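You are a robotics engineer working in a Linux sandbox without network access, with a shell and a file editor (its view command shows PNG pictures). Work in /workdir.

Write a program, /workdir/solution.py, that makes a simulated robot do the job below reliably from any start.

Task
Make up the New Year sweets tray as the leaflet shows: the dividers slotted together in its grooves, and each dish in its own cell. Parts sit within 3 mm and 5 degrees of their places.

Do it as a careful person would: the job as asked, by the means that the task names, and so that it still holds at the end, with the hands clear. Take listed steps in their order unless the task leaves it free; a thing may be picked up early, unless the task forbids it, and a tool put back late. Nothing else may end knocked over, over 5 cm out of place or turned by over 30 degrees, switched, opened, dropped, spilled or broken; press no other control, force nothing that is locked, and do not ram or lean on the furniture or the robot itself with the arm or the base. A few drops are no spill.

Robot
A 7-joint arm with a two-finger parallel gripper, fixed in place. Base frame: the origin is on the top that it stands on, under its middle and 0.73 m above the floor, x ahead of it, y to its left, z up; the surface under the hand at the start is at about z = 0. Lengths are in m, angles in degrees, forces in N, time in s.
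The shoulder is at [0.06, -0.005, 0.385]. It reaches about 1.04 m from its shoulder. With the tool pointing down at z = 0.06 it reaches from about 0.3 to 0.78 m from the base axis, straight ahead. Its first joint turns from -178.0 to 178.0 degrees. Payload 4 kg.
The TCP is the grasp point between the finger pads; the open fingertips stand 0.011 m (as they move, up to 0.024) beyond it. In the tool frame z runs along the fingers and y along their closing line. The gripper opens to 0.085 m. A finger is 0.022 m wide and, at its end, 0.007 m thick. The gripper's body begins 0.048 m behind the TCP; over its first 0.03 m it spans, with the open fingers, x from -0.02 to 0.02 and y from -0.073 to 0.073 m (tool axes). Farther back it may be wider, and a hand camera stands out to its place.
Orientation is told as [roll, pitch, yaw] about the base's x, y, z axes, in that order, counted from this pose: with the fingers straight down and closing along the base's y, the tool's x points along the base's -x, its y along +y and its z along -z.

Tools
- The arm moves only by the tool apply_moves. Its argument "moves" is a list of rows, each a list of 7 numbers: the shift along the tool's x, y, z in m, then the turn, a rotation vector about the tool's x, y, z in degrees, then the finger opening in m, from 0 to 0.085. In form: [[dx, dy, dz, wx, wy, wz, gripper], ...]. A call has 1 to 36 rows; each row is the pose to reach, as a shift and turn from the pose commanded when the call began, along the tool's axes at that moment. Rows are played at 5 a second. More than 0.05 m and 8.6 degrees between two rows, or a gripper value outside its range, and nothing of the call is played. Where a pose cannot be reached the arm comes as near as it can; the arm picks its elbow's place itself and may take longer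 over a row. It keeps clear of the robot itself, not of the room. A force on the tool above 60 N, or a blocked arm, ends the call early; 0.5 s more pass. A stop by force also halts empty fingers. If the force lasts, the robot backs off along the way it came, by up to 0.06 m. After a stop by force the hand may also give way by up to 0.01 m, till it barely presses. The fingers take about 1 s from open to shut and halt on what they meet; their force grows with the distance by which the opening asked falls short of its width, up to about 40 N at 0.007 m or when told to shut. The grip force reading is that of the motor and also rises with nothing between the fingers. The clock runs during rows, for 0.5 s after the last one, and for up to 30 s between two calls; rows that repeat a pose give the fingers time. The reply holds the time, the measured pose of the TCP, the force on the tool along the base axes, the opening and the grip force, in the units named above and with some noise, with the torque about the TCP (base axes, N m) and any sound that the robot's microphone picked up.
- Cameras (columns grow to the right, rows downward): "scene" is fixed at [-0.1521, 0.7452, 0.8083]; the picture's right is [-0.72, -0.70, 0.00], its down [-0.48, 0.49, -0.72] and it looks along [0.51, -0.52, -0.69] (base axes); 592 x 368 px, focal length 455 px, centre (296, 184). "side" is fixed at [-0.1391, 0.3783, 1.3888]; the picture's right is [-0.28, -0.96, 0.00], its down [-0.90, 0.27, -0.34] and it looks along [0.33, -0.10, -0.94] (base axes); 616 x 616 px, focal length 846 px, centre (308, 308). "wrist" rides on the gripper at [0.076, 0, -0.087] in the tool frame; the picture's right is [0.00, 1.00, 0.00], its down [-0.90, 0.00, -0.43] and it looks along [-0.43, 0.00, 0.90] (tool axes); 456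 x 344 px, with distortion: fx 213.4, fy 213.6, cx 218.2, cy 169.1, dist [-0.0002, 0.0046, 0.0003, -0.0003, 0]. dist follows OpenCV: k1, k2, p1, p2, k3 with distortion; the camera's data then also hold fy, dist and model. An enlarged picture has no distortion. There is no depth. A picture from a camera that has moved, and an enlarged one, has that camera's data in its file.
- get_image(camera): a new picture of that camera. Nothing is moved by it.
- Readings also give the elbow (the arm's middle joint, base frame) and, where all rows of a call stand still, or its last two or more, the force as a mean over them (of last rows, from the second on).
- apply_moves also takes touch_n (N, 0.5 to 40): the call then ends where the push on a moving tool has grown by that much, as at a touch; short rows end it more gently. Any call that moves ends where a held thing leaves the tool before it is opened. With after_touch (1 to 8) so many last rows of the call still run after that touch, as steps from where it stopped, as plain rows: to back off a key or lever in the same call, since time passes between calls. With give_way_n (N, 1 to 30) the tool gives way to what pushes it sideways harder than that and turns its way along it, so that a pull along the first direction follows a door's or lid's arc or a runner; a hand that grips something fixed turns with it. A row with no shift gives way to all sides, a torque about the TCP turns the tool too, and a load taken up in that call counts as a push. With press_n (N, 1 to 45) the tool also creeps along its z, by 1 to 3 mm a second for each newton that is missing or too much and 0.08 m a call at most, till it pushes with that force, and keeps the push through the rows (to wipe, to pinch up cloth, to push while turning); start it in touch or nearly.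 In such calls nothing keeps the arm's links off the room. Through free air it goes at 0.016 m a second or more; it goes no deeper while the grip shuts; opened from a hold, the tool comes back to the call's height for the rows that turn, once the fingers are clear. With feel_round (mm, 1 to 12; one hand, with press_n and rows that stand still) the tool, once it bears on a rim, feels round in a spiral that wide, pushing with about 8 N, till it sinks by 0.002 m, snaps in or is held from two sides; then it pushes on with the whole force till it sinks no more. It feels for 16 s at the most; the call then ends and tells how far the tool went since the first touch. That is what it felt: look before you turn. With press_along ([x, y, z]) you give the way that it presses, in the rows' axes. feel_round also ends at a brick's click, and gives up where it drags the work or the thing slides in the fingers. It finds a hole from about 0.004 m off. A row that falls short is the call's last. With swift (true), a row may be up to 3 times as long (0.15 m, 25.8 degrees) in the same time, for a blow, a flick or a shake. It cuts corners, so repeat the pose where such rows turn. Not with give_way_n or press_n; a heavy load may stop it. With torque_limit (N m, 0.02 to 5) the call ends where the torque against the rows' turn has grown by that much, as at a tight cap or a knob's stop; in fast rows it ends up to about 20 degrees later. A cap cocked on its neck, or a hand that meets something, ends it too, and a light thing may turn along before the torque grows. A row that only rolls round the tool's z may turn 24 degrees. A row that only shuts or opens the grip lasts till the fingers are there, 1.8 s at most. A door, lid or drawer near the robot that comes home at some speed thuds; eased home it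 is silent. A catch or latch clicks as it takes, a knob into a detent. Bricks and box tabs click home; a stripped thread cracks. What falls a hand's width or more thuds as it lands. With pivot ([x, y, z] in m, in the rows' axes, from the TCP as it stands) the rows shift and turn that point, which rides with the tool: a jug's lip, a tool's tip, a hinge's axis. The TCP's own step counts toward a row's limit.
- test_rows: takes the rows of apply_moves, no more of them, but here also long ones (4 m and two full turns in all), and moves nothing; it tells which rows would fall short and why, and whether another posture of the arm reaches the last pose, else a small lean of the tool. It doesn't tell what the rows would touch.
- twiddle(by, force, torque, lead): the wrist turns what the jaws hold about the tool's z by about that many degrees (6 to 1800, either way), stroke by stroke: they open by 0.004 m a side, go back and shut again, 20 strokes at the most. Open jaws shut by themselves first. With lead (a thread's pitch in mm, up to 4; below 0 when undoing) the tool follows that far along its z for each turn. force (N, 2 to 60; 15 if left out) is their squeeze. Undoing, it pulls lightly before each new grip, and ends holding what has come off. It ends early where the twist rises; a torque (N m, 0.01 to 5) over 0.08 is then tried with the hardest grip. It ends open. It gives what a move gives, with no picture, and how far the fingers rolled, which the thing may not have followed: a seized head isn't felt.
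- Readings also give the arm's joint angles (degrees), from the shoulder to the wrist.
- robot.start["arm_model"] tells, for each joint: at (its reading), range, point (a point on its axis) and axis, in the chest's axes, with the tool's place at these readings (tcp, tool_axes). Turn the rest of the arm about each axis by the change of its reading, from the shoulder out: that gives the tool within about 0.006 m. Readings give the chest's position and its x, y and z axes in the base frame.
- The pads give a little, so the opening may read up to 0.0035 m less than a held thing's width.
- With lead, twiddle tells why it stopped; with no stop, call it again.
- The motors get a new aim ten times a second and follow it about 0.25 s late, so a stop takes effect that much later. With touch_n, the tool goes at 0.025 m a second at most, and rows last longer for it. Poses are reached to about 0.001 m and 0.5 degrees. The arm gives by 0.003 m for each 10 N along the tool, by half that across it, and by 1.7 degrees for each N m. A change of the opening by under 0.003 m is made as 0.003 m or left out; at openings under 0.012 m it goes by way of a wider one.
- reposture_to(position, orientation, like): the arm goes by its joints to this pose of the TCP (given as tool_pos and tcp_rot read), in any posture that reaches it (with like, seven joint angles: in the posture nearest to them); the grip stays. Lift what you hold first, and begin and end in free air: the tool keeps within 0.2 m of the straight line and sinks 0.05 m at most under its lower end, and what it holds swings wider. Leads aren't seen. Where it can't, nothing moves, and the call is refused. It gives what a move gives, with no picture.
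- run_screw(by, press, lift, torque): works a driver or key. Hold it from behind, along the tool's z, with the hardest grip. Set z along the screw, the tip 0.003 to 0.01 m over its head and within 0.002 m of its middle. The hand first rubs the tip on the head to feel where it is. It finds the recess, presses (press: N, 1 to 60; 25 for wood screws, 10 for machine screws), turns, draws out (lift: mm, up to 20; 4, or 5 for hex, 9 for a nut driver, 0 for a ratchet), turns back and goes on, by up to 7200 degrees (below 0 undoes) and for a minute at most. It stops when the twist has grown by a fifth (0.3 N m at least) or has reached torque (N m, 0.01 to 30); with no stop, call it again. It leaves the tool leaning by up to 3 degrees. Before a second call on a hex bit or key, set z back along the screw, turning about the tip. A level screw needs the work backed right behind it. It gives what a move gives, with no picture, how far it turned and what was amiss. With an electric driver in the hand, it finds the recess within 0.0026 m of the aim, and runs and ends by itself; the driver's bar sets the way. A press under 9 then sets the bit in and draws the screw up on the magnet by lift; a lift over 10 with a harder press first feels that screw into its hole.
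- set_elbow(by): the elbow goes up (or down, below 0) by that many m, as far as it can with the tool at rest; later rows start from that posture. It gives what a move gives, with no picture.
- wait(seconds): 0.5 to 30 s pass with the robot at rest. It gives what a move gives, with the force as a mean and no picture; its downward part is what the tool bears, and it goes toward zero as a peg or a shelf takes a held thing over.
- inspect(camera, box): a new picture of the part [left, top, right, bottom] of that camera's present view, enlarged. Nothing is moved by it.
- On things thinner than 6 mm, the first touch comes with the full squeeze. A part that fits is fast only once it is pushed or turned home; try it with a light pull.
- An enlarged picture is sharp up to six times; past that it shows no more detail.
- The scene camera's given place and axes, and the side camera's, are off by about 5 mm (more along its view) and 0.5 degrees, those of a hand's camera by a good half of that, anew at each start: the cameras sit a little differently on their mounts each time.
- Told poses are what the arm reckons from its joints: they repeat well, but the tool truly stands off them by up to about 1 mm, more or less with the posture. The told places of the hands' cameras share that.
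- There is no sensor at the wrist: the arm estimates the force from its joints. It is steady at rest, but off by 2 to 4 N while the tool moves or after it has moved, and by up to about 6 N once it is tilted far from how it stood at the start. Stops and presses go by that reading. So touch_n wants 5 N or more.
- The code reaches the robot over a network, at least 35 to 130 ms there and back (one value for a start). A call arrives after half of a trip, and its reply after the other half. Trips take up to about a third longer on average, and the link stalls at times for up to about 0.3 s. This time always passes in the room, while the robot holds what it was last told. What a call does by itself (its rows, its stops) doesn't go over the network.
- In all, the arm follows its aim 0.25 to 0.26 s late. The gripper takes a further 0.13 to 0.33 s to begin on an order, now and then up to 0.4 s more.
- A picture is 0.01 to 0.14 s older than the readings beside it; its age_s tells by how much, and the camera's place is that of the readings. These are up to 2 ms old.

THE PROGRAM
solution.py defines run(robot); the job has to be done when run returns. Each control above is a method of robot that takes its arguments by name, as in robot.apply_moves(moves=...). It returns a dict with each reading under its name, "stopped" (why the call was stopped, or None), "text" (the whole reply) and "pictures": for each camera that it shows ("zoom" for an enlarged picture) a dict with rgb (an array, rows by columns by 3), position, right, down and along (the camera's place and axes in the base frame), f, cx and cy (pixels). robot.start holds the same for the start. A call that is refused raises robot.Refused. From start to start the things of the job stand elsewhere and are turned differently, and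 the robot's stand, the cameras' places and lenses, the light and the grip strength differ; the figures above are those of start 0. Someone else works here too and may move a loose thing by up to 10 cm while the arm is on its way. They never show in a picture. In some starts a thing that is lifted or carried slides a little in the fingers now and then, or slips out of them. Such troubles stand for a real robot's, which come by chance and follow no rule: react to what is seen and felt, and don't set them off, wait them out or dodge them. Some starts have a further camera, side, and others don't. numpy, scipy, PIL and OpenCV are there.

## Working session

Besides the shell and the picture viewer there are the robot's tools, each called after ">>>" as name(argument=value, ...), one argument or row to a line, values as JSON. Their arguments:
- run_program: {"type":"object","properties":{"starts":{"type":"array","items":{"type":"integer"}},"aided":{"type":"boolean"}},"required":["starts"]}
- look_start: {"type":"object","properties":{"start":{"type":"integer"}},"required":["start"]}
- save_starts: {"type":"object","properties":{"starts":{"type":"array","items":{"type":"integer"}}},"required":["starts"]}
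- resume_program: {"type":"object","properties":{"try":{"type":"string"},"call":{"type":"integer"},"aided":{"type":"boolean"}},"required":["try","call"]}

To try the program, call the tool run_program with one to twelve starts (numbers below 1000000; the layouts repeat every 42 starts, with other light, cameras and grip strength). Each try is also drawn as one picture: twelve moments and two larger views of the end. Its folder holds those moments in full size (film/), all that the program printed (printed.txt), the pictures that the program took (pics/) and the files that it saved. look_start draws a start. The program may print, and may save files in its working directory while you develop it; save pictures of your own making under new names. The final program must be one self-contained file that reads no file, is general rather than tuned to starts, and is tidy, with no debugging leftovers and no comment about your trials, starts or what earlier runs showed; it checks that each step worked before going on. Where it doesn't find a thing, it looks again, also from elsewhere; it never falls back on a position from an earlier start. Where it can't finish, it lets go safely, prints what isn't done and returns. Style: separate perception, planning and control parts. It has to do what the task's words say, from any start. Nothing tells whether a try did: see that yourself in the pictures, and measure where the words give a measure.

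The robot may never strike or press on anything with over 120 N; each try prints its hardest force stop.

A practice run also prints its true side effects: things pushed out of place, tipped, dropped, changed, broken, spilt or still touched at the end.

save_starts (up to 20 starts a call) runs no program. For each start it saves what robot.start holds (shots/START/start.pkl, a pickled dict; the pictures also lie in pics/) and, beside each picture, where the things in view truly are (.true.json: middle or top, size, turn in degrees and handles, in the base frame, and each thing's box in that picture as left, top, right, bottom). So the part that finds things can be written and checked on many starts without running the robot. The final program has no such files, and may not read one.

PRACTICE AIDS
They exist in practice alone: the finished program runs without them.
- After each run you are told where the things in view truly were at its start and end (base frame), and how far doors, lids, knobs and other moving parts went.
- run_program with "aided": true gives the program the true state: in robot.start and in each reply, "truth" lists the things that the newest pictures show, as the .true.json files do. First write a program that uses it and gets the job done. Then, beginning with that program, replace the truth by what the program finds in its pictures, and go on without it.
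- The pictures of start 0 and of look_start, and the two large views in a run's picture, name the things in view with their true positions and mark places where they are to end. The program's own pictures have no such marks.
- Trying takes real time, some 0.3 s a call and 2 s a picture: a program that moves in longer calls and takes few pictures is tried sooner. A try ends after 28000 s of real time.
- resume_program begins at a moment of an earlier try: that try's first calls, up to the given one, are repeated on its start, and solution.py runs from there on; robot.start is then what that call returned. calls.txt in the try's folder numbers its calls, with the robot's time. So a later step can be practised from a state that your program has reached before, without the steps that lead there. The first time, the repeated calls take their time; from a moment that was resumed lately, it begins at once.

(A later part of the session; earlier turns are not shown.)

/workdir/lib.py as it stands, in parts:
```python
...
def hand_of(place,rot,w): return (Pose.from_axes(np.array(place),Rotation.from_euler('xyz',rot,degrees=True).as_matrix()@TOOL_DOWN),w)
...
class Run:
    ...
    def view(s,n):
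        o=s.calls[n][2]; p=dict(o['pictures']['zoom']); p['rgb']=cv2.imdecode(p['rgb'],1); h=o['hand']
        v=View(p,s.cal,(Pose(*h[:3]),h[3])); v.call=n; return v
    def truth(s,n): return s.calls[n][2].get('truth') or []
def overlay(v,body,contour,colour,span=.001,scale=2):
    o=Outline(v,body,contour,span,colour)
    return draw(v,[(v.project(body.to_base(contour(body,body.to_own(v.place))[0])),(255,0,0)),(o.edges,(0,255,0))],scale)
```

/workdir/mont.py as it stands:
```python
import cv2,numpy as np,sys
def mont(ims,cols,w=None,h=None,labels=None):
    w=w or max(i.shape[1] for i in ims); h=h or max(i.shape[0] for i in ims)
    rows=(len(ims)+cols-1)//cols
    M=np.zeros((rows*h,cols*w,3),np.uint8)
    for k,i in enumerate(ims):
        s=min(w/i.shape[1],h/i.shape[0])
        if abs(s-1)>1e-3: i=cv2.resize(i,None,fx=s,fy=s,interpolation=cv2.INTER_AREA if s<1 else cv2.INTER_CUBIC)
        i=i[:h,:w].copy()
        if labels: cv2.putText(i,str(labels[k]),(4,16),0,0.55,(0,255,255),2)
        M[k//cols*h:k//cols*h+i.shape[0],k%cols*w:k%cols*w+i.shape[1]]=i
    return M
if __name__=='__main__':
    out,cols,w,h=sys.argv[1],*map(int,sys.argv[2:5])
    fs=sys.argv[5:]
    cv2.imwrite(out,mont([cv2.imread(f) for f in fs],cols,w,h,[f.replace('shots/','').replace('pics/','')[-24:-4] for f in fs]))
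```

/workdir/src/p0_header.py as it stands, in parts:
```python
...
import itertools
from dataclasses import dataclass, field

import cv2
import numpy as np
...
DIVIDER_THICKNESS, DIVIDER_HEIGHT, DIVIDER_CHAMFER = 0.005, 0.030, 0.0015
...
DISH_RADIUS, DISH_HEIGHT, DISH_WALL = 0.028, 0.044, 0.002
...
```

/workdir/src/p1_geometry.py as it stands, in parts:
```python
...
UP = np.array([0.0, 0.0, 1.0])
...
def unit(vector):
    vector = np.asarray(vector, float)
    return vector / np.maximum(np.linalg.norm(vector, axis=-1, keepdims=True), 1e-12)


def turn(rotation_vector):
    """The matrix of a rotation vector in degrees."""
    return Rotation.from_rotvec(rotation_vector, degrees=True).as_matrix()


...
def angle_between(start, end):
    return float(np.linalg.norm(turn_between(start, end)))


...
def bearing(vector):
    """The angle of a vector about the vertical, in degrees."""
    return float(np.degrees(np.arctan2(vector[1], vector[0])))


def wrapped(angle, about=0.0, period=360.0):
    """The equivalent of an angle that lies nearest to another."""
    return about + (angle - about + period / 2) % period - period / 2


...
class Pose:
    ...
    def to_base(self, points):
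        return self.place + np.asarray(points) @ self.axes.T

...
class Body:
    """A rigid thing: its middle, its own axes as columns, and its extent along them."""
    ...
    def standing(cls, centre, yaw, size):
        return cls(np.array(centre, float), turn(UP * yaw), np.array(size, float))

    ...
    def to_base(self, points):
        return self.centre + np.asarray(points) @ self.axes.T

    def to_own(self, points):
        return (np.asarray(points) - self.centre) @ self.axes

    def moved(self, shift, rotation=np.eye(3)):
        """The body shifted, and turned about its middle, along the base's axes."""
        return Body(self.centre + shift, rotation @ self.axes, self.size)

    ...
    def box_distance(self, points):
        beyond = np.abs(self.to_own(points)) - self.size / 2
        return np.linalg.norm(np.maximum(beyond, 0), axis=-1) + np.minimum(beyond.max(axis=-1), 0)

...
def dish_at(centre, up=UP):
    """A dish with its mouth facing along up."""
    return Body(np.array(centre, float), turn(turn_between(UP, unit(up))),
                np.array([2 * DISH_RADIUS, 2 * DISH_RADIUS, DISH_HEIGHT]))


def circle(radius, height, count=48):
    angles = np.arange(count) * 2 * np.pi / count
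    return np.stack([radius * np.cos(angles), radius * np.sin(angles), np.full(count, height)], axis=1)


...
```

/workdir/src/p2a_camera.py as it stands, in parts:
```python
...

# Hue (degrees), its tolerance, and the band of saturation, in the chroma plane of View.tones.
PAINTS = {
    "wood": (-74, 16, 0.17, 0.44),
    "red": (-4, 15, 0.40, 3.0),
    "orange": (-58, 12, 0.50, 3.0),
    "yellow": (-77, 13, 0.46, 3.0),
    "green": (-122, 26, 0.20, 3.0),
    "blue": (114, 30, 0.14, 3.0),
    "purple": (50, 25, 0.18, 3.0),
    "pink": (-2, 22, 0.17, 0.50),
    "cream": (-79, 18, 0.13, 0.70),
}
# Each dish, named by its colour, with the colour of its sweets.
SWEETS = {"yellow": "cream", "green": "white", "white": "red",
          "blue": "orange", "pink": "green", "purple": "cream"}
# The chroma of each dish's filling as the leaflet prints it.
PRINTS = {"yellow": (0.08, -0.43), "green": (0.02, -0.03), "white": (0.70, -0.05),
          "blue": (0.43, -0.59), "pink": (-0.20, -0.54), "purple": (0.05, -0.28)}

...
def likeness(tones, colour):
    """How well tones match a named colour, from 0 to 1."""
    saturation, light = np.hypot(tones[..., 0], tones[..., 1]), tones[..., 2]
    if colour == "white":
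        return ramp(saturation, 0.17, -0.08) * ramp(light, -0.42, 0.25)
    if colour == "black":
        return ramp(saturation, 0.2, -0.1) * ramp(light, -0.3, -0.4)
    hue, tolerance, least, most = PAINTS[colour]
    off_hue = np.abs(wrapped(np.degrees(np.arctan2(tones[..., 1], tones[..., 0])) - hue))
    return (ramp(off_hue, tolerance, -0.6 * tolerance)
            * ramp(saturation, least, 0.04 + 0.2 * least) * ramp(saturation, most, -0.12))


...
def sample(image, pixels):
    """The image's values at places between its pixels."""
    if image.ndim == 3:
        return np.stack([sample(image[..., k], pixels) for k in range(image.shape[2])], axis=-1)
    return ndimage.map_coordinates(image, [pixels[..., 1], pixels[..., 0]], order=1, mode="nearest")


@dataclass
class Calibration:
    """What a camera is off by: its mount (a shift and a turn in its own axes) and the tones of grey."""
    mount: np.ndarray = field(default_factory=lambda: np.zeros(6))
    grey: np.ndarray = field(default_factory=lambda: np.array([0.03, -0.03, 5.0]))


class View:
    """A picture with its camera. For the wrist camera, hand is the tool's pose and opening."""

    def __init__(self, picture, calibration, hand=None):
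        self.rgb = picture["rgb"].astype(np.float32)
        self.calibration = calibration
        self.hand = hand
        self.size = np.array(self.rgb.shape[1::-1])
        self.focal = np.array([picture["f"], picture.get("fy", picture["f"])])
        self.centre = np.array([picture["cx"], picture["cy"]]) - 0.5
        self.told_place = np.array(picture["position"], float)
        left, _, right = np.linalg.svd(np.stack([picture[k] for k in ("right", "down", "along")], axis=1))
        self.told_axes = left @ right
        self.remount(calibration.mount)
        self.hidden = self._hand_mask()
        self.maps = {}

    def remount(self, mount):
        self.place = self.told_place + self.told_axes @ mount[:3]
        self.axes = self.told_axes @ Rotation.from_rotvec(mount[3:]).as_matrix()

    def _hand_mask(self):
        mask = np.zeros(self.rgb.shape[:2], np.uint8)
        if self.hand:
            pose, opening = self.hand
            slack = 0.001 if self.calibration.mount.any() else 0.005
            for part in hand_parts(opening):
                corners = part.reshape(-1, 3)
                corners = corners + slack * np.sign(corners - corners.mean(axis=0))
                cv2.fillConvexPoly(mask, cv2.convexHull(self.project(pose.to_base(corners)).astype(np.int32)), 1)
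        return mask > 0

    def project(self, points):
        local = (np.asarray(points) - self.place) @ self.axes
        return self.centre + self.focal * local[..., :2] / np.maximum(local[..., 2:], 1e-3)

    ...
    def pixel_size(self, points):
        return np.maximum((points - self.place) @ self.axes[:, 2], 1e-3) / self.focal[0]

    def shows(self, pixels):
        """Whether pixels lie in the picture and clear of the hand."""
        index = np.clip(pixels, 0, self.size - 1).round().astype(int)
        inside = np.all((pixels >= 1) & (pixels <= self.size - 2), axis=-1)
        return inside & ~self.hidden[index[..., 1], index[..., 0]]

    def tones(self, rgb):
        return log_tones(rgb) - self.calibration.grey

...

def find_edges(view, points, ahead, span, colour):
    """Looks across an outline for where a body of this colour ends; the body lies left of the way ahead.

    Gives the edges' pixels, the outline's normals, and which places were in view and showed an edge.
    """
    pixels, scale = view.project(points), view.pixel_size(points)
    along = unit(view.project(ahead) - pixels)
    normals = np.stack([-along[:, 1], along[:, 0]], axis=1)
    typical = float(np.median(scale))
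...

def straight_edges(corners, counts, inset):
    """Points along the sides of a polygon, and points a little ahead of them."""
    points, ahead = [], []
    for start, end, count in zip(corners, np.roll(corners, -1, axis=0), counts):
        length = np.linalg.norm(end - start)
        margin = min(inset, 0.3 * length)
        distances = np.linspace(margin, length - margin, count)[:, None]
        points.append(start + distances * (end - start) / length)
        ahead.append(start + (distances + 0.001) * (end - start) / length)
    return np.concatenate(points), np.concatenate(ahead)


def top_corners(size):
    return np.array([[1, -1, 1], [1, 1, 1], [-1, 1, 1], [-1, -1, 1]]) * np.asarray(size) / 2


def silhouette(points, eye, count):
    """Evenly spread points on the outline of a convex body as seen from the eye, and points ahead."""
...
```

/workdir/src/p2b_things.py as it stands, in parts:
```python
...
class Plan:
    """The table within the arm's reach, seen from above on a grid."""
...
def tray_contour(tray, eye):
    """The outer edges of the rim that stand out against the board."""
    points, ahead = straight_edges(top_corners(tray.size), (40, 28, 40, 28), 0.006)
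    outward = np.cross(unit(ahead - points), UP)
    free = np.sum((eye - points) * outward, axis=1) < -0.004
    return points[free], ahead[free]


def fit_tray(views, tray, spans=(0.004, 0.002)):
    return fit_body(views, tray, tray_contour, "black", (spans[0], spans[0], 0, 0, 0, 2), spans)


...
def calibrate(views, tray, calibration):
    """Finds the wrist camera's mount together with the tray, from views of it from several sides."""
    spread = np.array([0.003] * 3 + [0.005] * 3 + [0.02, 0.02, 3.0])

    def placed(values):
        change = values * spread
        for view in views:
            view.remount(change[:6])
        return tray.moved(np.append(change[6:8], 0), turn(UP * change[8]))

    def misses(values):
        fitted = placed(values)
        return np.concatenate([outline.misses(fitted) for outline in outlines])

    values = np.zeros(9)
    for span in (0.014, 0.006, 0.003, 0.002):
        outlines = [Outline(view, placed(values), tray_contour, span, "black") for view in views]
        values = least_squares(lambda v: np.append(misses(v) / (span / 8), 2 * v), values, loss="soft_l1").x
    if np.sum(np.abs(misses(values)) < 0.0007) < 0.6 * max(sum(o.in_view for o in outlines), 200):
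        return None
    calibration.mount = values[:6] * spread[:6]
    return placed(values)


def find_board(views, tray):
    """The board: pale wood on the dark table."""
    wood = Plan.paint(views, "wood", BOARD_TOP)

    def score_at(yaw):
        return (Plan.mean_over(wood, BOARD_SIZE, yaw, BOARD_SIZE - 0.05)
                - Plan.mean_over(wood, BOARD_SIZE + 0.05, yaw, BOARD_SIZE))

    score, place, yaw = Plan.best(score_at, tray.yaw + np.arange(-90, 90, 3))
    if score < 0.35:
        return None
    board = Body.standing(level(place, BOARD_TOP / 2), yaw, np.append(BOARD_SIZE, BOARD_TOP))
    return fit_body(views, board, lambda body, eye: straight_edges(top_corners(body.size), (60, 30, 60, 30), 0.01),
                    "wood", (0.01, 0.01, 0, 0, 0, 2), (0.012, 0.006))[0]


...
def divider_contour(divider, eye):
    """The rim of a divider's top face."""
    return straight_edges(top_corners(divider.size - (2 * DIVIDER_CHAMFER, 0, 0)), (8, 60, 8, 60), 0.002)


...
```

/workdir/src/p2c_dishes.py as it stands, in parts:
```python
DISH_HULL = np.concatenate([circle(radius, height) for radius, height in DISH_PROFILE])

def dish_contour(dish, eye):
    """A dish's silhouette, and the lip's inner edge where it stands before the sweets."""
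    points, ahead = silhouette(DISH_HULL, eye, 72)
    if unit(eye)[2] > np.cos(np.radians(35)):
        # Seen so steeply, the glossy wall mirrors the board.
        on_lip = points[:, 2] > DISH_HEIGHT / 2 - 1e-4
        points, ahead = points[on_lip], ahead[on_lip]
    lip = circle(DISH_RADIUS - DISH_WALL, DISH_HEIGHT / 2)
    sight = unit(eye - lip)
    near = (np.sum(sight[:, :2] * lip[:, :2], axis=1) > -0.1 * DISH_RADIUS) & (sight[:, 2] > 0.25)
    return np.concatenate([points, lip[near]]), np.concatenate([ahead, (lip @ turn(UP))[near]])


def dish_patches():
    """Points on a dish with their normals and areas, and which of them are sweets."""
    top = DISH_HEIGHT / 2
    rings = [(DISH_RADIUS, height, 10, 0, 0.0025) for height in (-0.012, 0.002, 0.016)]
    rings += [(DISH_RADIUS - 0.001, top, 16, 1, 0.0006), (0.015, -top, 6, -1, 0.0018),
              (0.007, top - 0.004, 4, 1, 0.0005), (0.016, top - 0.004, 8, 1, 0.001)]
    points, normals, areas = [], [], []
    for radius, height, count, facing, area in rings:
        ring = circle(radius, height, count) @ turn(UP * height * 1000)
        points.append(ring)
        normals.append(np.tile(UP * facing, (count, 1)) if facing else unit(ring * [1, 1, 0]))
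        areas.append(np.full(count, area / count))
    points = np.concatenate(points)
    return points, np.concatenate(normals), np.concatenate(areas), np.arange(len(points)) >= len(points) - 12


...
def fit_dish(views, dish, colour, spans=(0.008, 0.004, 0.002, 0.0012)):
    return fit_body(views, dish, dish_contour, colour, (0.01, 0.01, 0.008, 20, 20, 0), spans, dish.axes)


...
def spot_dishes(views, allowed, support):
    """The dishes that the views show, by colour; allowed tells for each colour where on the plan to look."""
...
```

View /workdir/v/a.png

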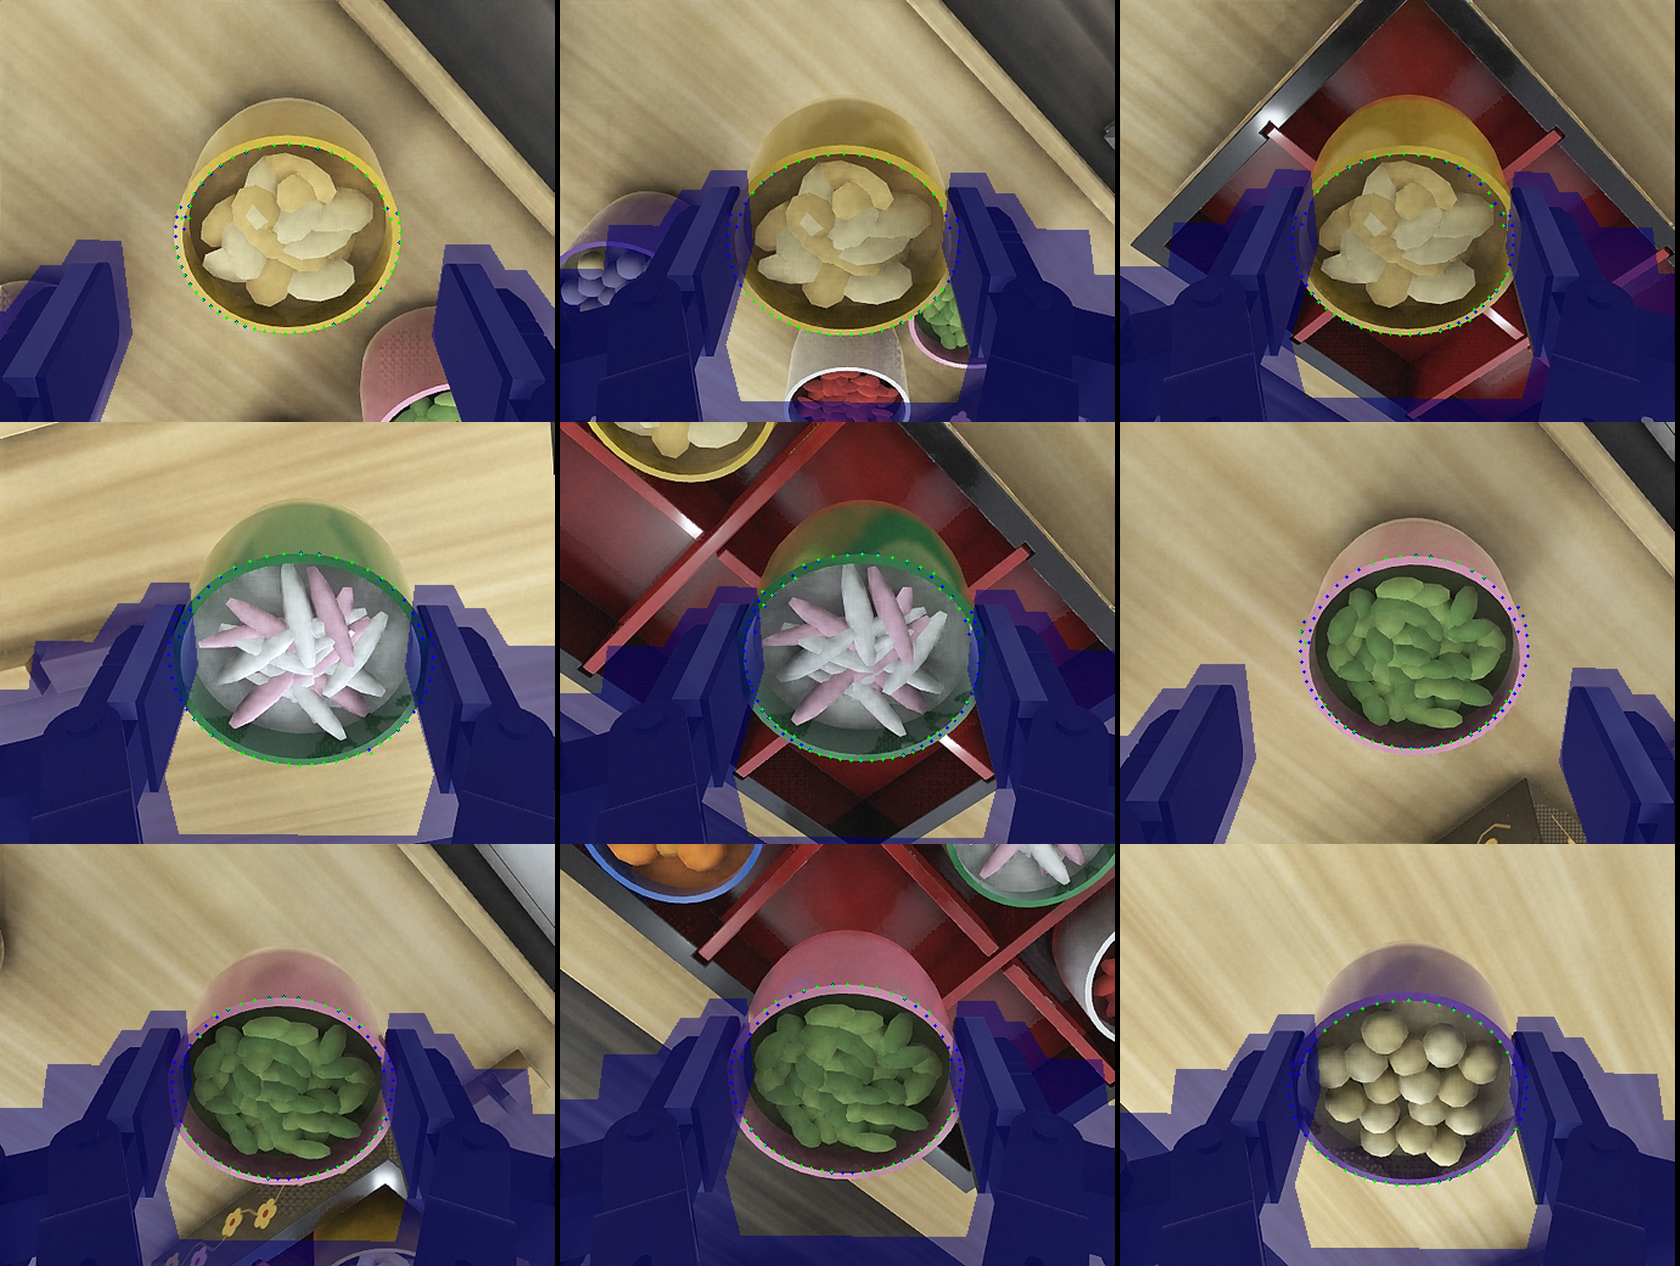

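```bash
cd /workdir && python3 - <<'EOF'
import re
p='src/p2a_camera.py'; s=open(p).read()
a=s.index('def find_edges'); b=s.index('def straight_edges')
new='''@dataclass
class Contour:
    """Points on a line round a body, in its own frame, each with a point a little ahead; the body lies to the left.

    The line is the body's edge or, where it has a width, the middle of a narrow band on the body's top.
    """
    points: np.ndarray
    ahead: np.ndarray
    width: float = 0.0


class Outline:
    """Where one view shows a body's contour, looking across it by a span to either side."""

    def __init__(self, view, body, contour_of, span, colour):
        contour = contour_of(body, body.to_own(view.place))
        points = body.to_base(contour.points)
        pixels, scale = view.project(points), view.pixel_size(points)
        along = unit(view.project(body.to_base(contour.ahead)) - pixels)
        normals = np.stack([-along[:, 1], along[:, 0]], axis=1)
        pixel = float(np.median(scale))
        step = max(0.5, span / pixel / 30)
        if contour.width:
            brim = contour.points + contour.width / 2 * unit(np.cross(contour.ahead - contour.points, UP))
            side = np.maximum(np.abs(np.sum((view.project(body.to_base(brim)) - pixels) * normals, axis=1)), 1.0)
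        else:
            side = np.full(len(points), max(1.6, 0.0009 / pixel, 2 * step))
        count = int(np.ceil((span / pixel + side.max()) / step))
        offsets = np.arange(-count, count + 1) * step
        lines = pixels[:, None] + offsets[:, None] * normals[:, None]
        spread = max(1.0, 0.0004 / pixel) * along[:, None]
        rgb = np.mean([sample(view.rgb, lines + k * spread) for k in (-1, 0, 1)], axis=0)
        clear = view.shows(lines).astype(float)

        def aside(values, way):
            places = np.indices(values.shape, dtype=float)
            places[1] += way * side[:, None] / step
            return ndimage.map_coordinates(values, places, order=1)

        slope = ndimage.gaussian_filter1d(rgb, max(1.0, 0.9 / step), axis=1, order=1) / step
        contrast, member = np.sqrt(np.linalg.norm(slope, axis=-1)), likeness(view.tones(rgb), colour)
        if contour.width:
            contrast = (aside(contrast, -1) + aside(contrast, 1)) / 2
        else:
            member = np.maximum(aside(member, -1) - 0.8 * aside(member, 1), 0)
        usable = aside(clear, -1) * aside(clear, 1) > 0.99
        shifts, scores = best_peaks(contrast, member * usable * (1 - 0.5 * (offsets / offsets[-1]) ** 2))
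        found = usable[:, count] & (scores > 0.4)
        self.view, self.in_view = view, int(usable[:, count].sum())
        self.points, self.normals, self.scale = contour.points[found], normals[found], scale[found]
        self.edges = (pixels + (shifts - count)[:, None] * step * normals)[found]

    def misses(self, body):
        """How far, in m, each edge lies off the body's contour."""
        return np.sum((self.edges - self.view.project(body.to_base(self.points))) * self.normals, axis=1) * self.scale


def best_peaks(curves, weights):
    """For each curve, the place of its best peak between the samples, and that peak's weighted height."""
    before, after = np.roll(curves, 1, axis=1), np.roll(curves, -1, axis=1)
    scores = curves * weights * ((curves >= before) & (curves > after))
    best = np.arange(len(curves)), scores.argmax(axis=1)
    fine = 0.5 * (after - before)[best] / np.maximum((2 * curves - before - after)[best], 1e-6)
    return best[1] + np.clip(fine, -1, 1), scores[best]


def fit_body(views, body, contour_of, colour, freedom, spans, frame=np.eye(3)):
    """Fits a body to its outlines, searching less widely each time.

    freedom holds about how far it may be shifted (m) and turned (degrees) along the frame's axes.
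    Gives the body and the share of its visible outline that the pictures bear out.
    """
    freedom = np.asarray(freedom, float)
    free = np.flatnonzero(freedom)

    def placed(values):
        change = np.zeros(6)
        change[free] = values * freedom[free]
        return body.moved(frame @ change[:3], turn(frame @ change[3:]))

    def misses(values):
        fitted = placed(values)
        return np.concatenate([outline.misses(fitted) for outline in outlines])

    def costs(values, noise):
        off = misses(values) / noise
        return np.append(np.sign(off) * np.sqrt(np.log1p(off ** 2)), 0.5 * values)

    values = np.zeros(len(free))
    for span in spans:
        outlines = [Outline(view, placed(values), contour_of, span, colour) for view in views]
        if sum(len(outline.points) for outline in outlines) < 8:
            return body, 0.0
        values = least_squares(costs, values, args=(span / 5,), max_nfev=15).x
    tolerance = max(0.0004, 0.7 * max(view.pixel_size(body.centre) for view in views))
    agreed = np.sum(np.abs(misses(values)) < tolerance)
    return placed(values), float(agreed / max(sum(outline.in_view for outline in outlines), 20))


'''
s=s[:a]+new+s[b:]
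open(p,'w').write(s)
p='src/p2b_things.py'; s=open(p).read()
s=s.replace("    return points[free], ahead[free]\n","    return Contour(points[free], ahead[free])\n")
s=s.replace('''    return fit_body(views, board, lambda body, eye: straight_edges(top_corners(body.size), (60, 30, 60, 30), 0.01),
                    "wood", (0.01, 0.01, 0, 0, 0, 2), (0.012, 0.006))[0]''','''    contour = Contour(*straight_edges(top_corners(board.size), (60, 30, 60, 30), 0.01))
    return fit_body(views, board, lambda *_: contour, "wood", (0.01, 0.01, 0, 0, 0, 2), (0.012, 0.006))[0]''')
s=s.replace("return straight_edges(top_corners(divider.size - (2 * DIVIDER_CHAMFER, 0, 0)), (8, 60, 8, 60), 0.002)","return Contour(*straight_edges(top_corners(divider.size - (2 * DIVIDER_CHAMFER, 0, 0)), (8, 60, 8, 60), 0.002))")
open(p,'w').write(s)
p='src/p2c_dishes.py'; s=open(p).read()
a=s.index('def dish_contour'); b=s.index('def dish_patches')
s=s[:a]+'''def dish_contour(dish, eye):
    """A dish's lip where its mouth faces the eye; else its silhouette, which the glossy wall makes less sure."""
    if angle_between(unit(eye - UP * DISH_HEIGHT / 2), UP) < 60:
        lip = circle(DISH_RADIUS - DISH_WALL / 2, DISH_HEIGHT / 2, 72)
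        return Contour(lip, lip @ turn(-UP), DISH_WALL)
    return Contour(*silhouette(DISH_HULL, eye, 72))


'''+s[b:]
open(p,'w').write(s)
p='lib.py'; s=open(p).read()
s=s.replace("contour(body,body.to_own(v.place))[0]","contour(body,body.to_own(v.place)).points")
open(p,'w').write(s)
EOF
cat > t12.py <<'EOF'
exec(open('lib.py').read())
for name in ['016_start3','015_start3','016_start4']:
  try: R=Run(name)
  except Exception as e: print(name,e); continue
  for f in R.fits:
    if f[0]=='move_dish':
        v=R.view(f[1][0]); b,sh=fit_body([v],f[2] if abs(f[2].tilt-0)<3 or f[2].tilt>30 else f[2],dish_contour,f[3],f[4],f[5],f[6])
        T=[t for t in R.truth(f[1][0]) if t['name'].startswith(f[3])]
        o=Outline(v,b,dish_contour,.001,f[3]); px=v.project(b.to_base(dish_contour(b,b.to_own(v.place)).points)); px=px[v.shows(px)]
        t=v.tones(sample(v.rgb,px)); m=np.median(t,axis=0)
        print(name,f[1],f[3],'old %.2f new %.2f'%(f[8],sh),'err',(b.centre-T[0]['centre'])*1e3 if T else None,'tilt %.1f'%b.tilt,'hue %.0f sat %.2f L %.2f like %.2f'%(bearing(m),np.hypot(*m[:2]),m[2],likeness(t,f[3]).mean()))
EOF
python3 t12.py
```

```text
016_start3 [95] yellow old 0.90 new 0.96 err [-1.51  1.08  0.  ] tilt 0.0 hue -84 sat 0.74 L -0.08 like 0.93
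016_start3 [99] yellow old 1.00 new 0.98 err [-1.8   1.49  0.38] tilt 0.2 hue -83 sat 0.82 L -0.25 like 0.98
016_start3 [101] yellow old 0.76 new 0.88 err [-1.9   1.07 -0.25] tilt 0.3 hue -83 sat 0.67 L -0.27 like 0.87
016_start3 [115] yellow old 0.96 new 1.00 err [-1.39  1.33  0.  ] tilt 0.0 hue -84 sat 0.85 L -0.20 like 1.00
016_start3 [119] yellow old 0.97 new 1.00 err [-0.91  1.01  0.34] tilt 0.3 hue -83 sat 0.83 L -0.24 like 1.00
016_start3 [120] yellow old 1.00 new 1.00 err [-0.9   0.95  0.31] tilt 0.3 hue -83 sat 0.83 L -0.24 like 1.00
016_start3 [140] green old 0.95 new 0.99 err [-0.67  0.07  0.  ] tilt 0.0 hue -150 sat 0.73 L -0.46 like 0.39
016_start3 [144] green old 0.92 new 0.92 err [0.92 0.2  1.73] tilt 2.1 hue -140 sat 0.62 L -0.46 like 0.60
016_start3 [146] green old 0.56 new 0.55 err [-5.51 -4.46 -7.58] tilt 11.0 hue -141 sat 0.57 L -0.74 like 0.49
016_start3 [160] green old 0.97 new 1.00 err [-1.48  0.92  0.  ] tilt 0.0 hue -149 sat 0.84 L -0.56 like 0.40
016_start3 [164] green old 0.97 new 0.94 err [-1.25  0.6   0.16] tilt 0.3 hue -150 sat 0.74 L -0.63 like 0.34
016_start3 [165] green old 0.97 new 0.96 err [-1.18  0.67  0.18] tilt 0.4 hue -148 sat 0.72 L -0.71 like 0.34
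016_start3 [185] white old 0.98 new 1.00 err [-1.28  1.05  0.  ] tilt 0.0 hue 176 sat 0.05 L 0.34 like 1.00
016_start3 [189] white old 0.95 new 1.00 err [-1.97  1.07  0.29] tilt 0.2 hue 175 sat 0.05 L 0.22 like 1.00
016_start3 [191] white old 1.00 new 1.00 err [-0.32  0.48 -0.1 ] tilt 0.5 hue 172 sat 0.05 L 0.19 like 1.00
016_start3 [211] blue old 0.98 new 1.00 err [-1.4   1.25  0.  ] tilt 0.0 hue 132 sat 0.69 L -0.45 like 0.97
016_start3 [215] blue old 1.00 new 1.00 err [-2.02  0.74  0.83] tilt 0.3 hue 131 sat 0.71 L -0.46 like 0.98
016_start3 [217] blue old 0.97 new 1.00 err [-1.34  1.59 -0.23] tilt 0.5 hue 129 sat 0.67 L -0.54 like 0.97
016_start3 [237] pink old 0.40 new 0.44 err [0.44 2.55 0.  ] tilt 0.0 hue 14 sat 0.26 L -0.19 like 0.52
016_start3 [241] pink old 0.73 new 0.72 err [-3.54 -0.82 -4.11] tilt 4.1 hue 4 sat 0.29 L -0.68 like 0.76
016_start3 [243] pink old 0.73 new 0.71 err [-2.57 -1.09 -4.73] tilt 4.4 hue 18 sat 0.33 L -0.70 like 0.58
016_start3 [263] purple old 0.98 new 1.00 err [-1.39  1.31  0.  ] tilt 0.0 hue 67 sat 0.67 L -0.38 like 0.98
016_start3 [267] purple old 1.00 new 1.00 err [-1.31  1.31  0.16] tilt 0.3 hue 67 sat 0.72 L -0.47 like 0.94
016_start3 [269] purple old 0.95 new 0.82 err [-1.63  0.4  -0.69] tilt 1.0 hue 66 sat 0.72 L -0.31 like 0.82
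```

```bash
cd /workdir && ls runs | tr '\n' ' '; cat t6.py | head -40; python3 - <<'EOF'
import pickle,glob
d=sorted(glob.glob('/workdir/runs/007_start*'))[0]
D=pickle.load(open(d+'/D.pkl','rb')); print(type(D), list(D.keys()) if isinstance(D,dict) else len(D))
print(pickle.load(open(d+'/cal.pkl','rb')))
EOF
```

```text
004_start4 005_start4 006_start4 007_start0 007_start2 007_start23 007_start33 007_start35 007_start7 008_start4 009_start4 010_start3 010_start4 011_start3 011_start4 012_start0 013_start0 014_start3 015_start3 016_start3 016_start4 exec(open('t4.py').read().split('np.set_print')[0])
import tr
np.set_printoptions(precision=2,suppress=True,linewidth=200)
from collections import defaultdict
ST=defaultdict(list)
def feat(px): 
    l=np.log(px.astype(float)+8); return np.stack([l[...,0]-l[...,1],l[...,2]-l[...,1],l.mean(-1)],-1)
def take(c,P):
    q=proj(c,P); ok=(q[:,0]>1)&(q[:,0]<c['rgb'].shape[1]-1)&(q[:,1]>1)&(q[:,1]<185)
    return feat(c['rgb'][q[ok,1].astype(int),q[ok,0].astype(int)])
rng=np.random.default_rng(0)
for s in (0,2,7,23,33,35):
    D=pickle.load(open(f'runs/007_start{s}/D.pkl','rb')); T=tr.truth(s)
    y0=[t for t in T if 'long' in t['name']][0]['centre'][1]
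    V=[d for d in D if d['tag'].startswith('tray')]; x=np.r_[.313,y0,0,np.zeros(7)]
    for span in (.012,.004,.003):
        E=[edges(c,corr(c,x[3:]),x[:3],span) for c in V]
        f=lambda x: np.r_[np.concatenate([np.concatenate(resid(e,corr(c,x[3:]),x[:3])) for c,e in zip(V,E)])/.0002,x[3:6]/.003,x[6:9]/.005,x[9]/1e-5]
        x=least_squares(f,x,loss='soft_l1',x_scale=.001).x
    S=defaultdict(list)
    for d in D:
        if d['tag'] not in('leaf0','right','left','left2','tray-180','low'): continue
        c=dict(corr(d,x[3:]),rgb=d['rgb']); n=200
        S['wood'].append(take(c,np.c_[rng.uniform(.18,.22,n),y0+rng.uniform(-.35,.35,n),np.full(n,.012)]))
        S['wood'].append(take(c,np.c_[rng.uniform(.4,.47,n),y0+rng.uniform(-.2,-.14,n),np.full(n,.012)]))
        S['table'].append(take(c,np.c_[rng.uniform(.2,.45,n),y0+rng.choice([-1,1],n)*rng.uniform(.45,.5,n),np.full(n,0)]))
        S['floor'].append(take(c,np.c_[rng.uniform(.27,.35,n),y0+rng.uniform(-.08,.08,n),np.full(n,.024)]))
        S['rim'].append(take(c,np.c_[rng.uniform(.25,.37,n),y0+rng.choice([-1,1],n)*.116,np.full(n,.054)]))
        S['divtop'].append(take(c,np.c_[rng.uniform(.3,.44,n),y0-rng.choice([.22,.28],n),np.full(n,.046)]))
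        for t in T:
            if 'dish' in t['name'] and not t['tilt']:
                C=np.array(t['centre']); nm=t['name'].split()[0]; a=rng.uniform(0,6.28,n); dr=np.c_[np.cos(a),np.sin(a),0*a]
                S[nm+'_sw'].append(take(c,C+dr*np.sqrt(rng.uniform(0,1,n))[:,None]*.021+[0,0,.02]))
                P=C+dr*.028+np.c_[0*a,0*a,rng.uniform(-.005,.017,n)]; vis=((c['position']-P)*dr).sum(1)/np.linalg.norm(c['position']-P,axis=1)>.3
                S[nm+'_wall'].append(take(c,P[vis]))
    S={k:np.concatenate(v) for k,v in S.items()}; w=np.median(S['wood'],0); print(s,'wood',w)
    for k,v in S.items():
        if len(v)>20: ST[k].append(v-w)
for k in sorted(ST):
    v=np.concatenate(ST[k]); p=np.percentile(v,[10,50,90],axis=0)
<class 'list'> 12
(array([ 0.00115927, -0.0001706 , -0.00408459, -0.00158903, -0.00075103,
       -0.00078291]), array([ 0.11522524, -0.08007261,  4.73246775]))
```

```bash
cd /workdir && cat t8.py | head -40; cat t9.py | head -30; python3 - <<'EOF'
import pickle,glob
d=sorted(glob.glob('/workdir/runs/007_start*'))[0]
D=pickle.load(open(d+'/D.pkl','rb')); print([(x['tag'],x['rgb'].shape,round(x['f'])) for x in D], D[0].keys())
EOF
```

```text
exec(open('lib.py').read())
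for s in (0,2,7,23,33,35):
    D=pickle.load(open(f'runs/007_start{s}/D.pkl','rb')); T=tr.truth(s); y0=[t for t in T if 'long' in t['name']][0]['centre'][1]
    cal=Calibration(); mk=lambda tags:[View(d,cal,hand_of(d['tool'],d['rot'],d['grip'])) for d in D if d['tag'] in tags]
    v=mk(['leaf1'])[0]; t0=time.time(); L=find_leaflet(v); print(s,(L.centre-[0,y0,0])*1e3,L.yaw,read_leaflet(v,L),time.time()-t0)
exec(open('lib.py').read())
def true_up(t): return Rotation.from_euler('z',t['yaw'],degrees=True).as_matrix()
ims=[]
for s in (0,2,7,23,33,35):
    D=pickle.load(open(f'runs/007_start{s}/D.pkl','rb')); T=tr.truth(s); y0=[t for t in T if 'long' in t['name']][0]['centre'][1]
    cal=Calibration(*pickle.load(open(f'runs/007_start{s}/cal.pkl','rb'))); mk=lambda tags:[View(d,cal,hand_of(d['tool'],d['rot'],d['grip'])) for d in D if d['tag'] in tags]
    V=mk(['right','left','left2'])
    board=Body.standing([.325,y0,.006],0,[.32,.86,.012])
    sup=lambda p: np.where(board.box_distance(np.column_stack([p,np.full(len(p),.006)]))<0,.012,0)
    allowed=(Plan.GRID[...,0]<.5)&(Plan.GRID[...,0]>.14)
    items=[[] for v in V]
    for c in SWEETS:
        t0=time.time(); d,sc=spot_dish(V,c,allowed,sup); t=[t for t in T if t['name'].startswith(c)]
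        if d is None: print(s,c,None); continue
        print(s,c,'%.2f'%sc,(d.centre-t[0]['centre'])*1e3 if t else d.centre,'tilt %.0f/%s dir %.0f'%(d.tilt,t[0]['tilt'] if t else '?',bearing(d.up)),'%.1fs'%(time.time()-t0))
        for v,it in zip(V,items):
            o=Outline(v,d,dish_contour,.002,c); it+= [(v.project(d.to_base(dish_contour(d,d.to_own(v.place))[0])),(0,0,255)),(o.edges,(0,255,0))]
    if s in (2,33): ims+=[draw(v,it,2) for v,it in zip(V,items)]
cv2.imwrite('v/a.png',mont(ims,3,660,500))
[('leaf0', (344, 456, 3), 213), ('leaf1', (347, 456, 3), 304), ('tray0', (347, 456, 3), 274), ('tray-90', (347, 456, 3), 274), ('full', (344, 456, 3), 213), ('tray-180', (347, 456, 3), 274), ('tray-270', (347, 456, 3), 274), ('low', (347, 456, 3), 215), ('right', (347, 456, 3), 215), ('left', (347, 456, 3), 215), ('left2', (347, 456, 3), 215), ('scene', (368, 592, 3), 455)] dict_keys(['position', 'right', 'down', 'along', 'f', 'cx', 'cy', 'fy', 'dist', 'model', 'age_s', 'rgb', 'tag', 'tool', 'rot', 'grip', 'q', 'truth'])
```

```bash
cd /workdir && cat > t13.py <<'EOF'
exec(open('lib.py').read())
R=Run('016_start3')
_l=likeness
def tonestat(v,pts):
    px=v.project(pts); px=px[v.shows(px)]
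    if len(px)<5: return '-'
    t=v.tones(sample(v.rgb,px)); h=np.degrees(np.arctan2(t[:,1],t[:,0])); h=wrapped(h,np.median(h)); s=np.hypot(t[:,0],t[:,1])
    return 'h%s s%s L%s'%(np.percentile(h,[10,50,90]).round().astype(int),np.percentile(s,[10,50,90]),np.percentile(t[:,2],[10,50,90]))
for n,c in [(140,'green'),(144,'green'),(164,'green'),(237,'pink'),(241,'pink'),(243,'pink'),(95,'yellow'),(101,'yellow'),(211,'blue'),(217,'blue'),(263,'purple'),(269,'purple'),(185,'white'),(191,'white')]:
    v=R.view(n); t=[t for t in R.truth(n) if t['name'].startswith(c)][0]
    likeness=lambda t,c: np.ones(t.shape[:-1])
    b,sh=fit_body([v],dish_at(np.array(t['centre'])+[-.0012,.0012,0]),dish_contour,c,(.001,.001,.001,1,1,0),(.0012,.0008))
    likeness=_l
    lip=circle(.027,.022,72); wall=np.concatenate([circle(.028,h,72) for h in(.015,.005,-.005)]); e=b.to_own(v.place); wall=wall[np.sum(unit(e-wall)[:,:2]*unit(wall[:,:2]),1)>.15]
    print(n,c,'%.2f'%sh,'lip',tonestat(v,b.to_base(lip)),'| wall',tonestat(v,b.to_base(wall)),'| sw',tonestat(v,b.to_base(np.r_[circle(.006,.018),circle(.014,.018)])))
EOF
python3 t13.py
```

```text
140 green 1.00 lip h[-151 -150 -149] s[0.67 0.73 0.93] L[-0.6  -0.46 -0.41] | wall h[-107  -94  -81] s[0.34 0.4  0.45] L[-0.44 -0.37 -0.2 ] | sw h[ 34 166 189] s[0.03 0.05 0.14] L[-0.05  0.27  0.35]
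144 green 1.00 lip h[-152 -150 -148] s[0.56 0.85 0.93] L[-0.78 -0.63 -0.44] | wall h[-116  -99  -85] s[0.33 0.41 0.44] L[-0.43 -0.31 -0.06] | sw h[ 33 166 185] s[0.04 0.06 0.15] L[-0.13  0.18  0.29]
164 green 1.00 lip h[-153 -150 -149] s[0.49 0.74 0.92] L[-0.74 -0.63 -0.46] | wall h[-142  -64  -16] s[0.46 0.66 0.82] L[-1.35 -0.97 -0.7 ] | sw h[ 30 166 190] s[0.04 0.06 0.17] L[-0.41  0.02  0.17]
237 pink 1.00 lip h[29 30 31] s[0.28 0.32 0.34] L[-0.01  0.04  0.07] | wall h[-56 -39 -20] s[0.22 0.25 0.27] L[-0.33 -0.22 -0.12] | sw h[-121 -119 -114] s[0.52 0.56 0.61] L[-0.76 -0.62 -0.31]
241 pink 1.00 lip h[27 30 32] s[0.27 0.33 0.4 ] L[-0.22 -0.08  0.02] | wall h[-49 -28  -6] s[0.2  0.25 0.31] L[-0.35 -0.23 -0.08] | sw h[-122 -120 -115] s[0.49 0.53 0.58] L[-1.   -0.78 -0.46]
243 pink 1.00 lip h[28 30 32] s[0.24 0.33 0.39] L[-0.15 -0.03  0.04] | wall h[10 12 16] s[0.45 0.53 0.59] L[-0.55 -0.41 -0.33] | sw h[-122 -120 -115] s[0.49 0.53 0.57] L[-0.97 -0.71 -0.46]
95 yellow 1.00 lip h[-84 -84 -83] s[0.5  0.74 0.91] L[-0.15 -0.08  0.02] | wall h[-77 -75 -73] s[0.35 0.41 0.5 ] L[-0.32 -0.25 -0.12] | sw h[-87 -82 -79] s[0.23 0.3  0.44] L[-0.09  0.    0.13]
101 yellow 1.00 lip h[-84 -82 -81] s[0.42 0.66 0.94] L[-0.47 -0.27 -0.15] | wall h[-79 -77 -68] s[0.7  0.89 0.95] L[-0.73 -0.64 -0.42] | sw h[-86 -82 -77] s[0.26 0.32 0.45] L[-0.33 -0.24 -0.12]
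211 blue 1.00 lip h[129 132 137] s[0.6  0.7  0.83] L[-0.54 -0.45 -0.37] | wall h[-70  21 124] s[0.03 0.18 0.44] L[-0.96 -0.54 -0.3 ] | sw h[-67 -58 -50] s[0.68 0.75 0.77] L[-0.69 -0.45 -0.28]
217 blue 1.00 lip h[126 130 136] s[0.55 0.68 0.85] L[-0.78 -0.54 -0.29] | wall h[ 43  69 137] s[0.3  0.56 0.68] L[-0.94 -0.69 -0.53] | sw h[-64 -54 -48] s[0.65 0.72 0.76] L[-0.8  -0.56 -0.4 ]
263 purple 1.00 lip h[65 67 69] s[0.61 0.67 0.82] L[-0.47 -0.38 -0.3 ] | wall h[-62 -39  -3] s[0.15 0.17 0.24] L[-0.45 -0.36 -0.2 ] | sw h[-90 -86 -78] s[0.19 0.27 0.37] L[-0.76 -0.11  0.11]
269 purple 1.00 lip h[65 67 78] s[0.32 0.72 0.82] L[-0.5  -0.31 -0.11] | wall h[32 42 51] s[0.74 0.87 0.95] L[-0.72 -0.6  -0.52] | sw h[-90 -85 -79] s[0.21 0.28 0.35] L[-0.73 -0.12  0.14]
185 white 1.00 lip h[170 176 181] s[0.05 0.05 0.06] L[0.32 0.34 0.36] | wall h[-78 -73 -61] s[0.16 0.2  0.27] L[-0.25 -0.11  0.04] | sw h[-6 -3  1] s[0.77 0.82 0.86] L[-0.81 -0.67 -0.55]
191 white 1.00 lip h[163 171 180] s[0.05 0.05 0.06] L[0.09 0.19 0.23] | wall h[-105  -46  -16] s[0.06 0.09 0.18] L[-0.18 -0.11 -0.03] | sw h[-6 -2  2] s[0.72 0.78 0.85] L[-1.07 -0.85 -0.75]
```

```bash
cd /workdir && python3 - <<'EOF'
p='src/p2a_camera.py'; s=open(p).read()
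a=s.index('# Hue (degrees)'); b=s.index('# The chroma of each dish')
s=s[:a]+'''# Hue (degrees), its tolerance, and the band of saturation, in the chroma plane of View.tones.
# A dish's glossy wall takes on some of the board's colour; its lip doesn't.
PAINTS = {
    "wood": (-74, 16, 0.17, 0.44),
    "red": (-4, 15, 0.40, 3.0),
    "orange": (-58, 12, 0.50, 3.0),
    "cream": (-79, 18, 0.13, 0.70),
    "pea": (-120, 20, 0.25, 3.0),
    "yellow": (-77, 13, 0.46, 3.0), "yellow lip": (-83, 16, 0.40, 3.0),
    "green": (-130, 34, 0.20, 3.0), "green lip": (-150, 26, 0.22, 3.0),
    "blue": (114, 30, 0.14, 3.0), "blue lip": (130, 28, 0.16, 3.0),
    "purple": (50, 25, 0.18, 3.0), "purple lip": (67, 20, 0.22, 3.0),
    "pink": (4, 28, 0.17, 0.50), "pink lip": (26, 28, 0.13, 0.55),
}
# Each dish, named by its colour, with the colour of its sweets.
SWEETS = {"yellow": "cream", "green": "white", "white": "red",
          "blue": "orange", "pink": "pea", "purple": "cream"}
'''+s[b:]
s=s.replace('''    if colour == "white":''','''    if colour in ("white", "white lip"):''')
s=s.replace('''    ahead: np.ndarray
    width''','''    ahead: np.ndarray
    colour: str
    width''')
s=s.replace("def __init__(self, view, body, contour_of, span, colour):","def __init__(self, view, body, contour_of, span):")
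s=s.replace("likeness(view.tones(rgb), colour)\n        if contour","likeness(view.tones(rgb), contour.colour)\n        if contour")
s=s.replace("def fit_body(views, body, contour_of, colour, freedom","def fit_body(views, body, contour_of, freedom")
s=s.replace("contour_of, span, colour) for view","contour_of, span) for view")
open(p,'w').write(s)
p='src/p2b_things.py'; s=open(p).read()
s=s.replace("Contour(points[free], ahead[free])",'Contour(points[free], ahead[free], "black")')
s=s.replace('tray_contour, "black", (','tray_contour, (').replace('tray_contour, span, "black")','tray_contour, span)')
s=s.replace('(60, 30, 60, 30), 0.01))','(60, 30, 60, 30), 0.01), "wood")').replace('lambda *_: contour, "wood",','lambda *_: contour,')
s=s.replace("(8, 60, 8, 60), 0.002))",'(8, 60, 8, 60), 0.002), "red")')
open(p,'w').write(s)
p='src/p2c_dishes.py'; s=open(p).read()
a=s.index('def dish_contour'); b=s.index('def dish_patches')
s=s[:a]+'''def dish_contour(colour, dish, eye):
    """A dish's lip where its mouth faces the eye; else its silhouette, which the glossy wall makes less sure."""
    if angle_between(unit(eye - UP * DISH_HEIGHT / 2), UP) < 60:
        lip = circle(DISH_RADIUS - DISH_WALL / 2, DISH_HEIGHT / 2, 72)
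        return Contour(lip, lip @ turn(-UP), colour + " lip", DISH_WALL)
    return Contour(*silhouette(DISH_HULL, eye, 72), colour)


'''+s[b:]
s=s.replace("dish, dish_contour, colour,","dish, partial(dish_contour, colour),")
open(p,'w').write(s)
p='src/p0_header.py'; s=open(p).read()
s=s.replace("import dataclass, field\n","import dataclass, field\nfrom functools import partial\n")
open(p,'w').write(s)
p='lib.py'; s=open(p).read()
s=s.replace("def overlay(v,body,contour,colour,span=.001,scale=2):\n    o=Outline(v,body,contour,span,colour)","def overlay(v,body,contour,span=.001,scale=2):\n    o=Outline(v,body,contour,span)")
open(p,'w').write(s)
EOF
cat > t12.py <<'EOF'
exec(open('lib.py').read())
R=Run('016_start3')
for f in R.fits:
    if f[0]=='move_dish':
        v=R.view(f[1][0]); C=partial(dish_contour,f[3]); b,sh=fit_body([v],f[2],C,f[4],f[5],f[6])
        T=[t for t in R.truth(f[1][0]) if t['name'].startswith(f[3])]
        print(f[1],f[3],'old %.2f new %.2f'%(f[8],sh),'err',(b.centre-T[0]['centre'])*1e3 if T else None,'tilt %.1f'%b.tilt)
EOF
python3 t12.py
cat > t9.py <<'EOF'
exec(open('lib.py').read())
for s in (0,2,7,23,33,35):
    D=pickle.load(open(f'runs/007_start{s}/D.pkl','rb')); T=tr.truth(s); y0=[t for t in T if 'long' in t['name']][0]['centre'][1]
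    cal=Calibration(*pickle.load(open(f'runs/007_start{s}/cal.pkl','rb'))); mk=lambda tags:[View(d,cal,hand_of(d['tool'],d['rot'],d['grip'])) for d in D if d['tag'] in tags]
    V=mk(['right','left','left2'])
    board=Body.standing([.325,y0,.006],0,[.32,.86,.012])
    sup=lambda p: np.where(board.box_distance(np.insert(p,2,.006,axis=-1))<0,.012,0)
    allowed=(Plan.GRID[...,0]<.5)&(Plan.GRID[...,0]>.14)
    t0=time.time(); F=spot_dishes(V,{c:allowed for c in SWEETS},sup); out=[]
    for c in SWEETS:
        t=[t for t in T if t['name'].startswith(c)]; d=F.get(c)
        out.append(c[:3]+(' NONE' if d is None else ' %s t%.0f/%s'%(np.round((d.centre-t[0]['centre'])*1e3).astype(int),d.tilt,t[0]['tilt']) if t else ' ?'))
    print(s,' | '.join(out),'%.1fs'%(time.time()-t0))
EOF
python3 t9.py
```

```text
[95] yellow old 0.90 new 1.00 err [-1.52  1.09  0.  ] tilt 0.0
[99] yellow old 1.00 new 0.98 err [-1.8   1.49  0.38] tilt 0.2
[101] yellow old 0.76 new 1.00 err [-1.64  1.25  0.09] tilt 0.2
[115] yellow old 0.96 new 1.00 err [-1.39  1.33  0.  ] tilt 0.0
[119] yellow old 0.97 new 1.00 err [-0.91  1.01  0.34] tilt 0.3
[120] yellow old 1.00 new 1.00 err [-0.9   0.95  0.31] tilt 0.3
[140] green old 0.95 new 1.00 err [-0.67  0.07  0.  ] tilt 0.0
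[144] green old 0.92 new 1.00 err [-0.64  0.7   0.34] tilt 0.2
[146] green old 0.56 new 1.00 err [-0.19  1.21  0.16] tilt 0.6
[160] green old 0.97 new 1.00 err [-1.48  0.92  0.  ] tilt 0.0
[164] green old 0.97 new 1.00 err [-1.27  0.6   0.14] tilt 0.3
[165] green old 0.97 new 1.00 err [-1.27  0.6   0.05] tilt 0.3
[185] white old 0.98 new 1.00 err [-1.28  1.05  0.  ] tilt 0.0
[189] white old 0.95 new 1.00 err [-1.97  1.07  0.29] tilt 0.2
[191] white old 1.00 new 1.00 err [-0.32  0.48 -0.1 ] tilt 0.5
[211] blue old 0.98 new 1.00 err [-1.4   1.25  0.  ] tilt 0.0
[215] blue old 1.00 new 1.00 err [-2.02  0.75  0.83] tilt 0.3
[217] blue old 0.97 new 1.00 err [-1.34  1.59 -0.23] tilt 0.5
[237] pink old 0.40 new 1.00 err [-1.29  1.19  0.  ] tilt 0.0
[241] pink old 0.73 new 1.00 err [-1.7   1.05  0.69] tilt 0.2
[243] pink old 0.73 new 1.00 err [-0.64  0.89  0.15] tilt 0.3
[263] purple old 0.98 new 1.00 err [-1.39  1.31  0.  ] tilt 0.0
[267] purple old 1.00 new 1.00 err [-1.31  1.31  0.16] tilt 0.3
[269] purple old 0.95 new 1.00 err [-0.87  0.99  0.26] tilt 0.4
0 yel [  6  23 -25] t18/18 | gre [ -5 -11  -1] t37/0 | whi [2 0 0] t0/0 | blu [1 0 0] t0/0 | pin [2 1 0] t0/0 | pur [ 5  7 -6] t18/0 3.7s
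2 yel [ -272 -1060     9] t12/89 | gre [  1 -14   5] t46/0 | whi NONE | blu [-1  0  0] t0/0 | pin [-1  0  0] t0/0 | pur [-1  1  0] t0/0 3.7s
7 yel [ 5  6 -4] t17/0 | gre [  6 -11   2] t37/0 | whi [-4 -1  0] t17/0 | blu [2 2 0] t0/0 | pin [3 1 0] t0/0 | pur [1 1 0] t0/0 3.7s
23 yel [6 1 0] t13/0 | gre [1 0 0] t0/0 | whi [1 0 0] t0/0 | blu [2 1 0] t0/0 | pin [2 0 0] t0/0 | pur [1 0 0] t0/0 3.5s
33 yel [2 1 0] t0/0 | gre [-5 19 32] t88/89 | whi [-1  2 -5] t10/0 | blu [1 0 0] t0/0 | pin [2 0 0] t0/0 | pur [0 0 0] t0/0 3.7s
35 yel [2 1 0] t0/0 | gre [ 1 -3 -1] t21/22 | whi [1 0 0] t0/0 | blu [1 0 0] t0/0 | pin [2 0 0] t0/0 | pur [1 0 0] t0/0 3.5s
```

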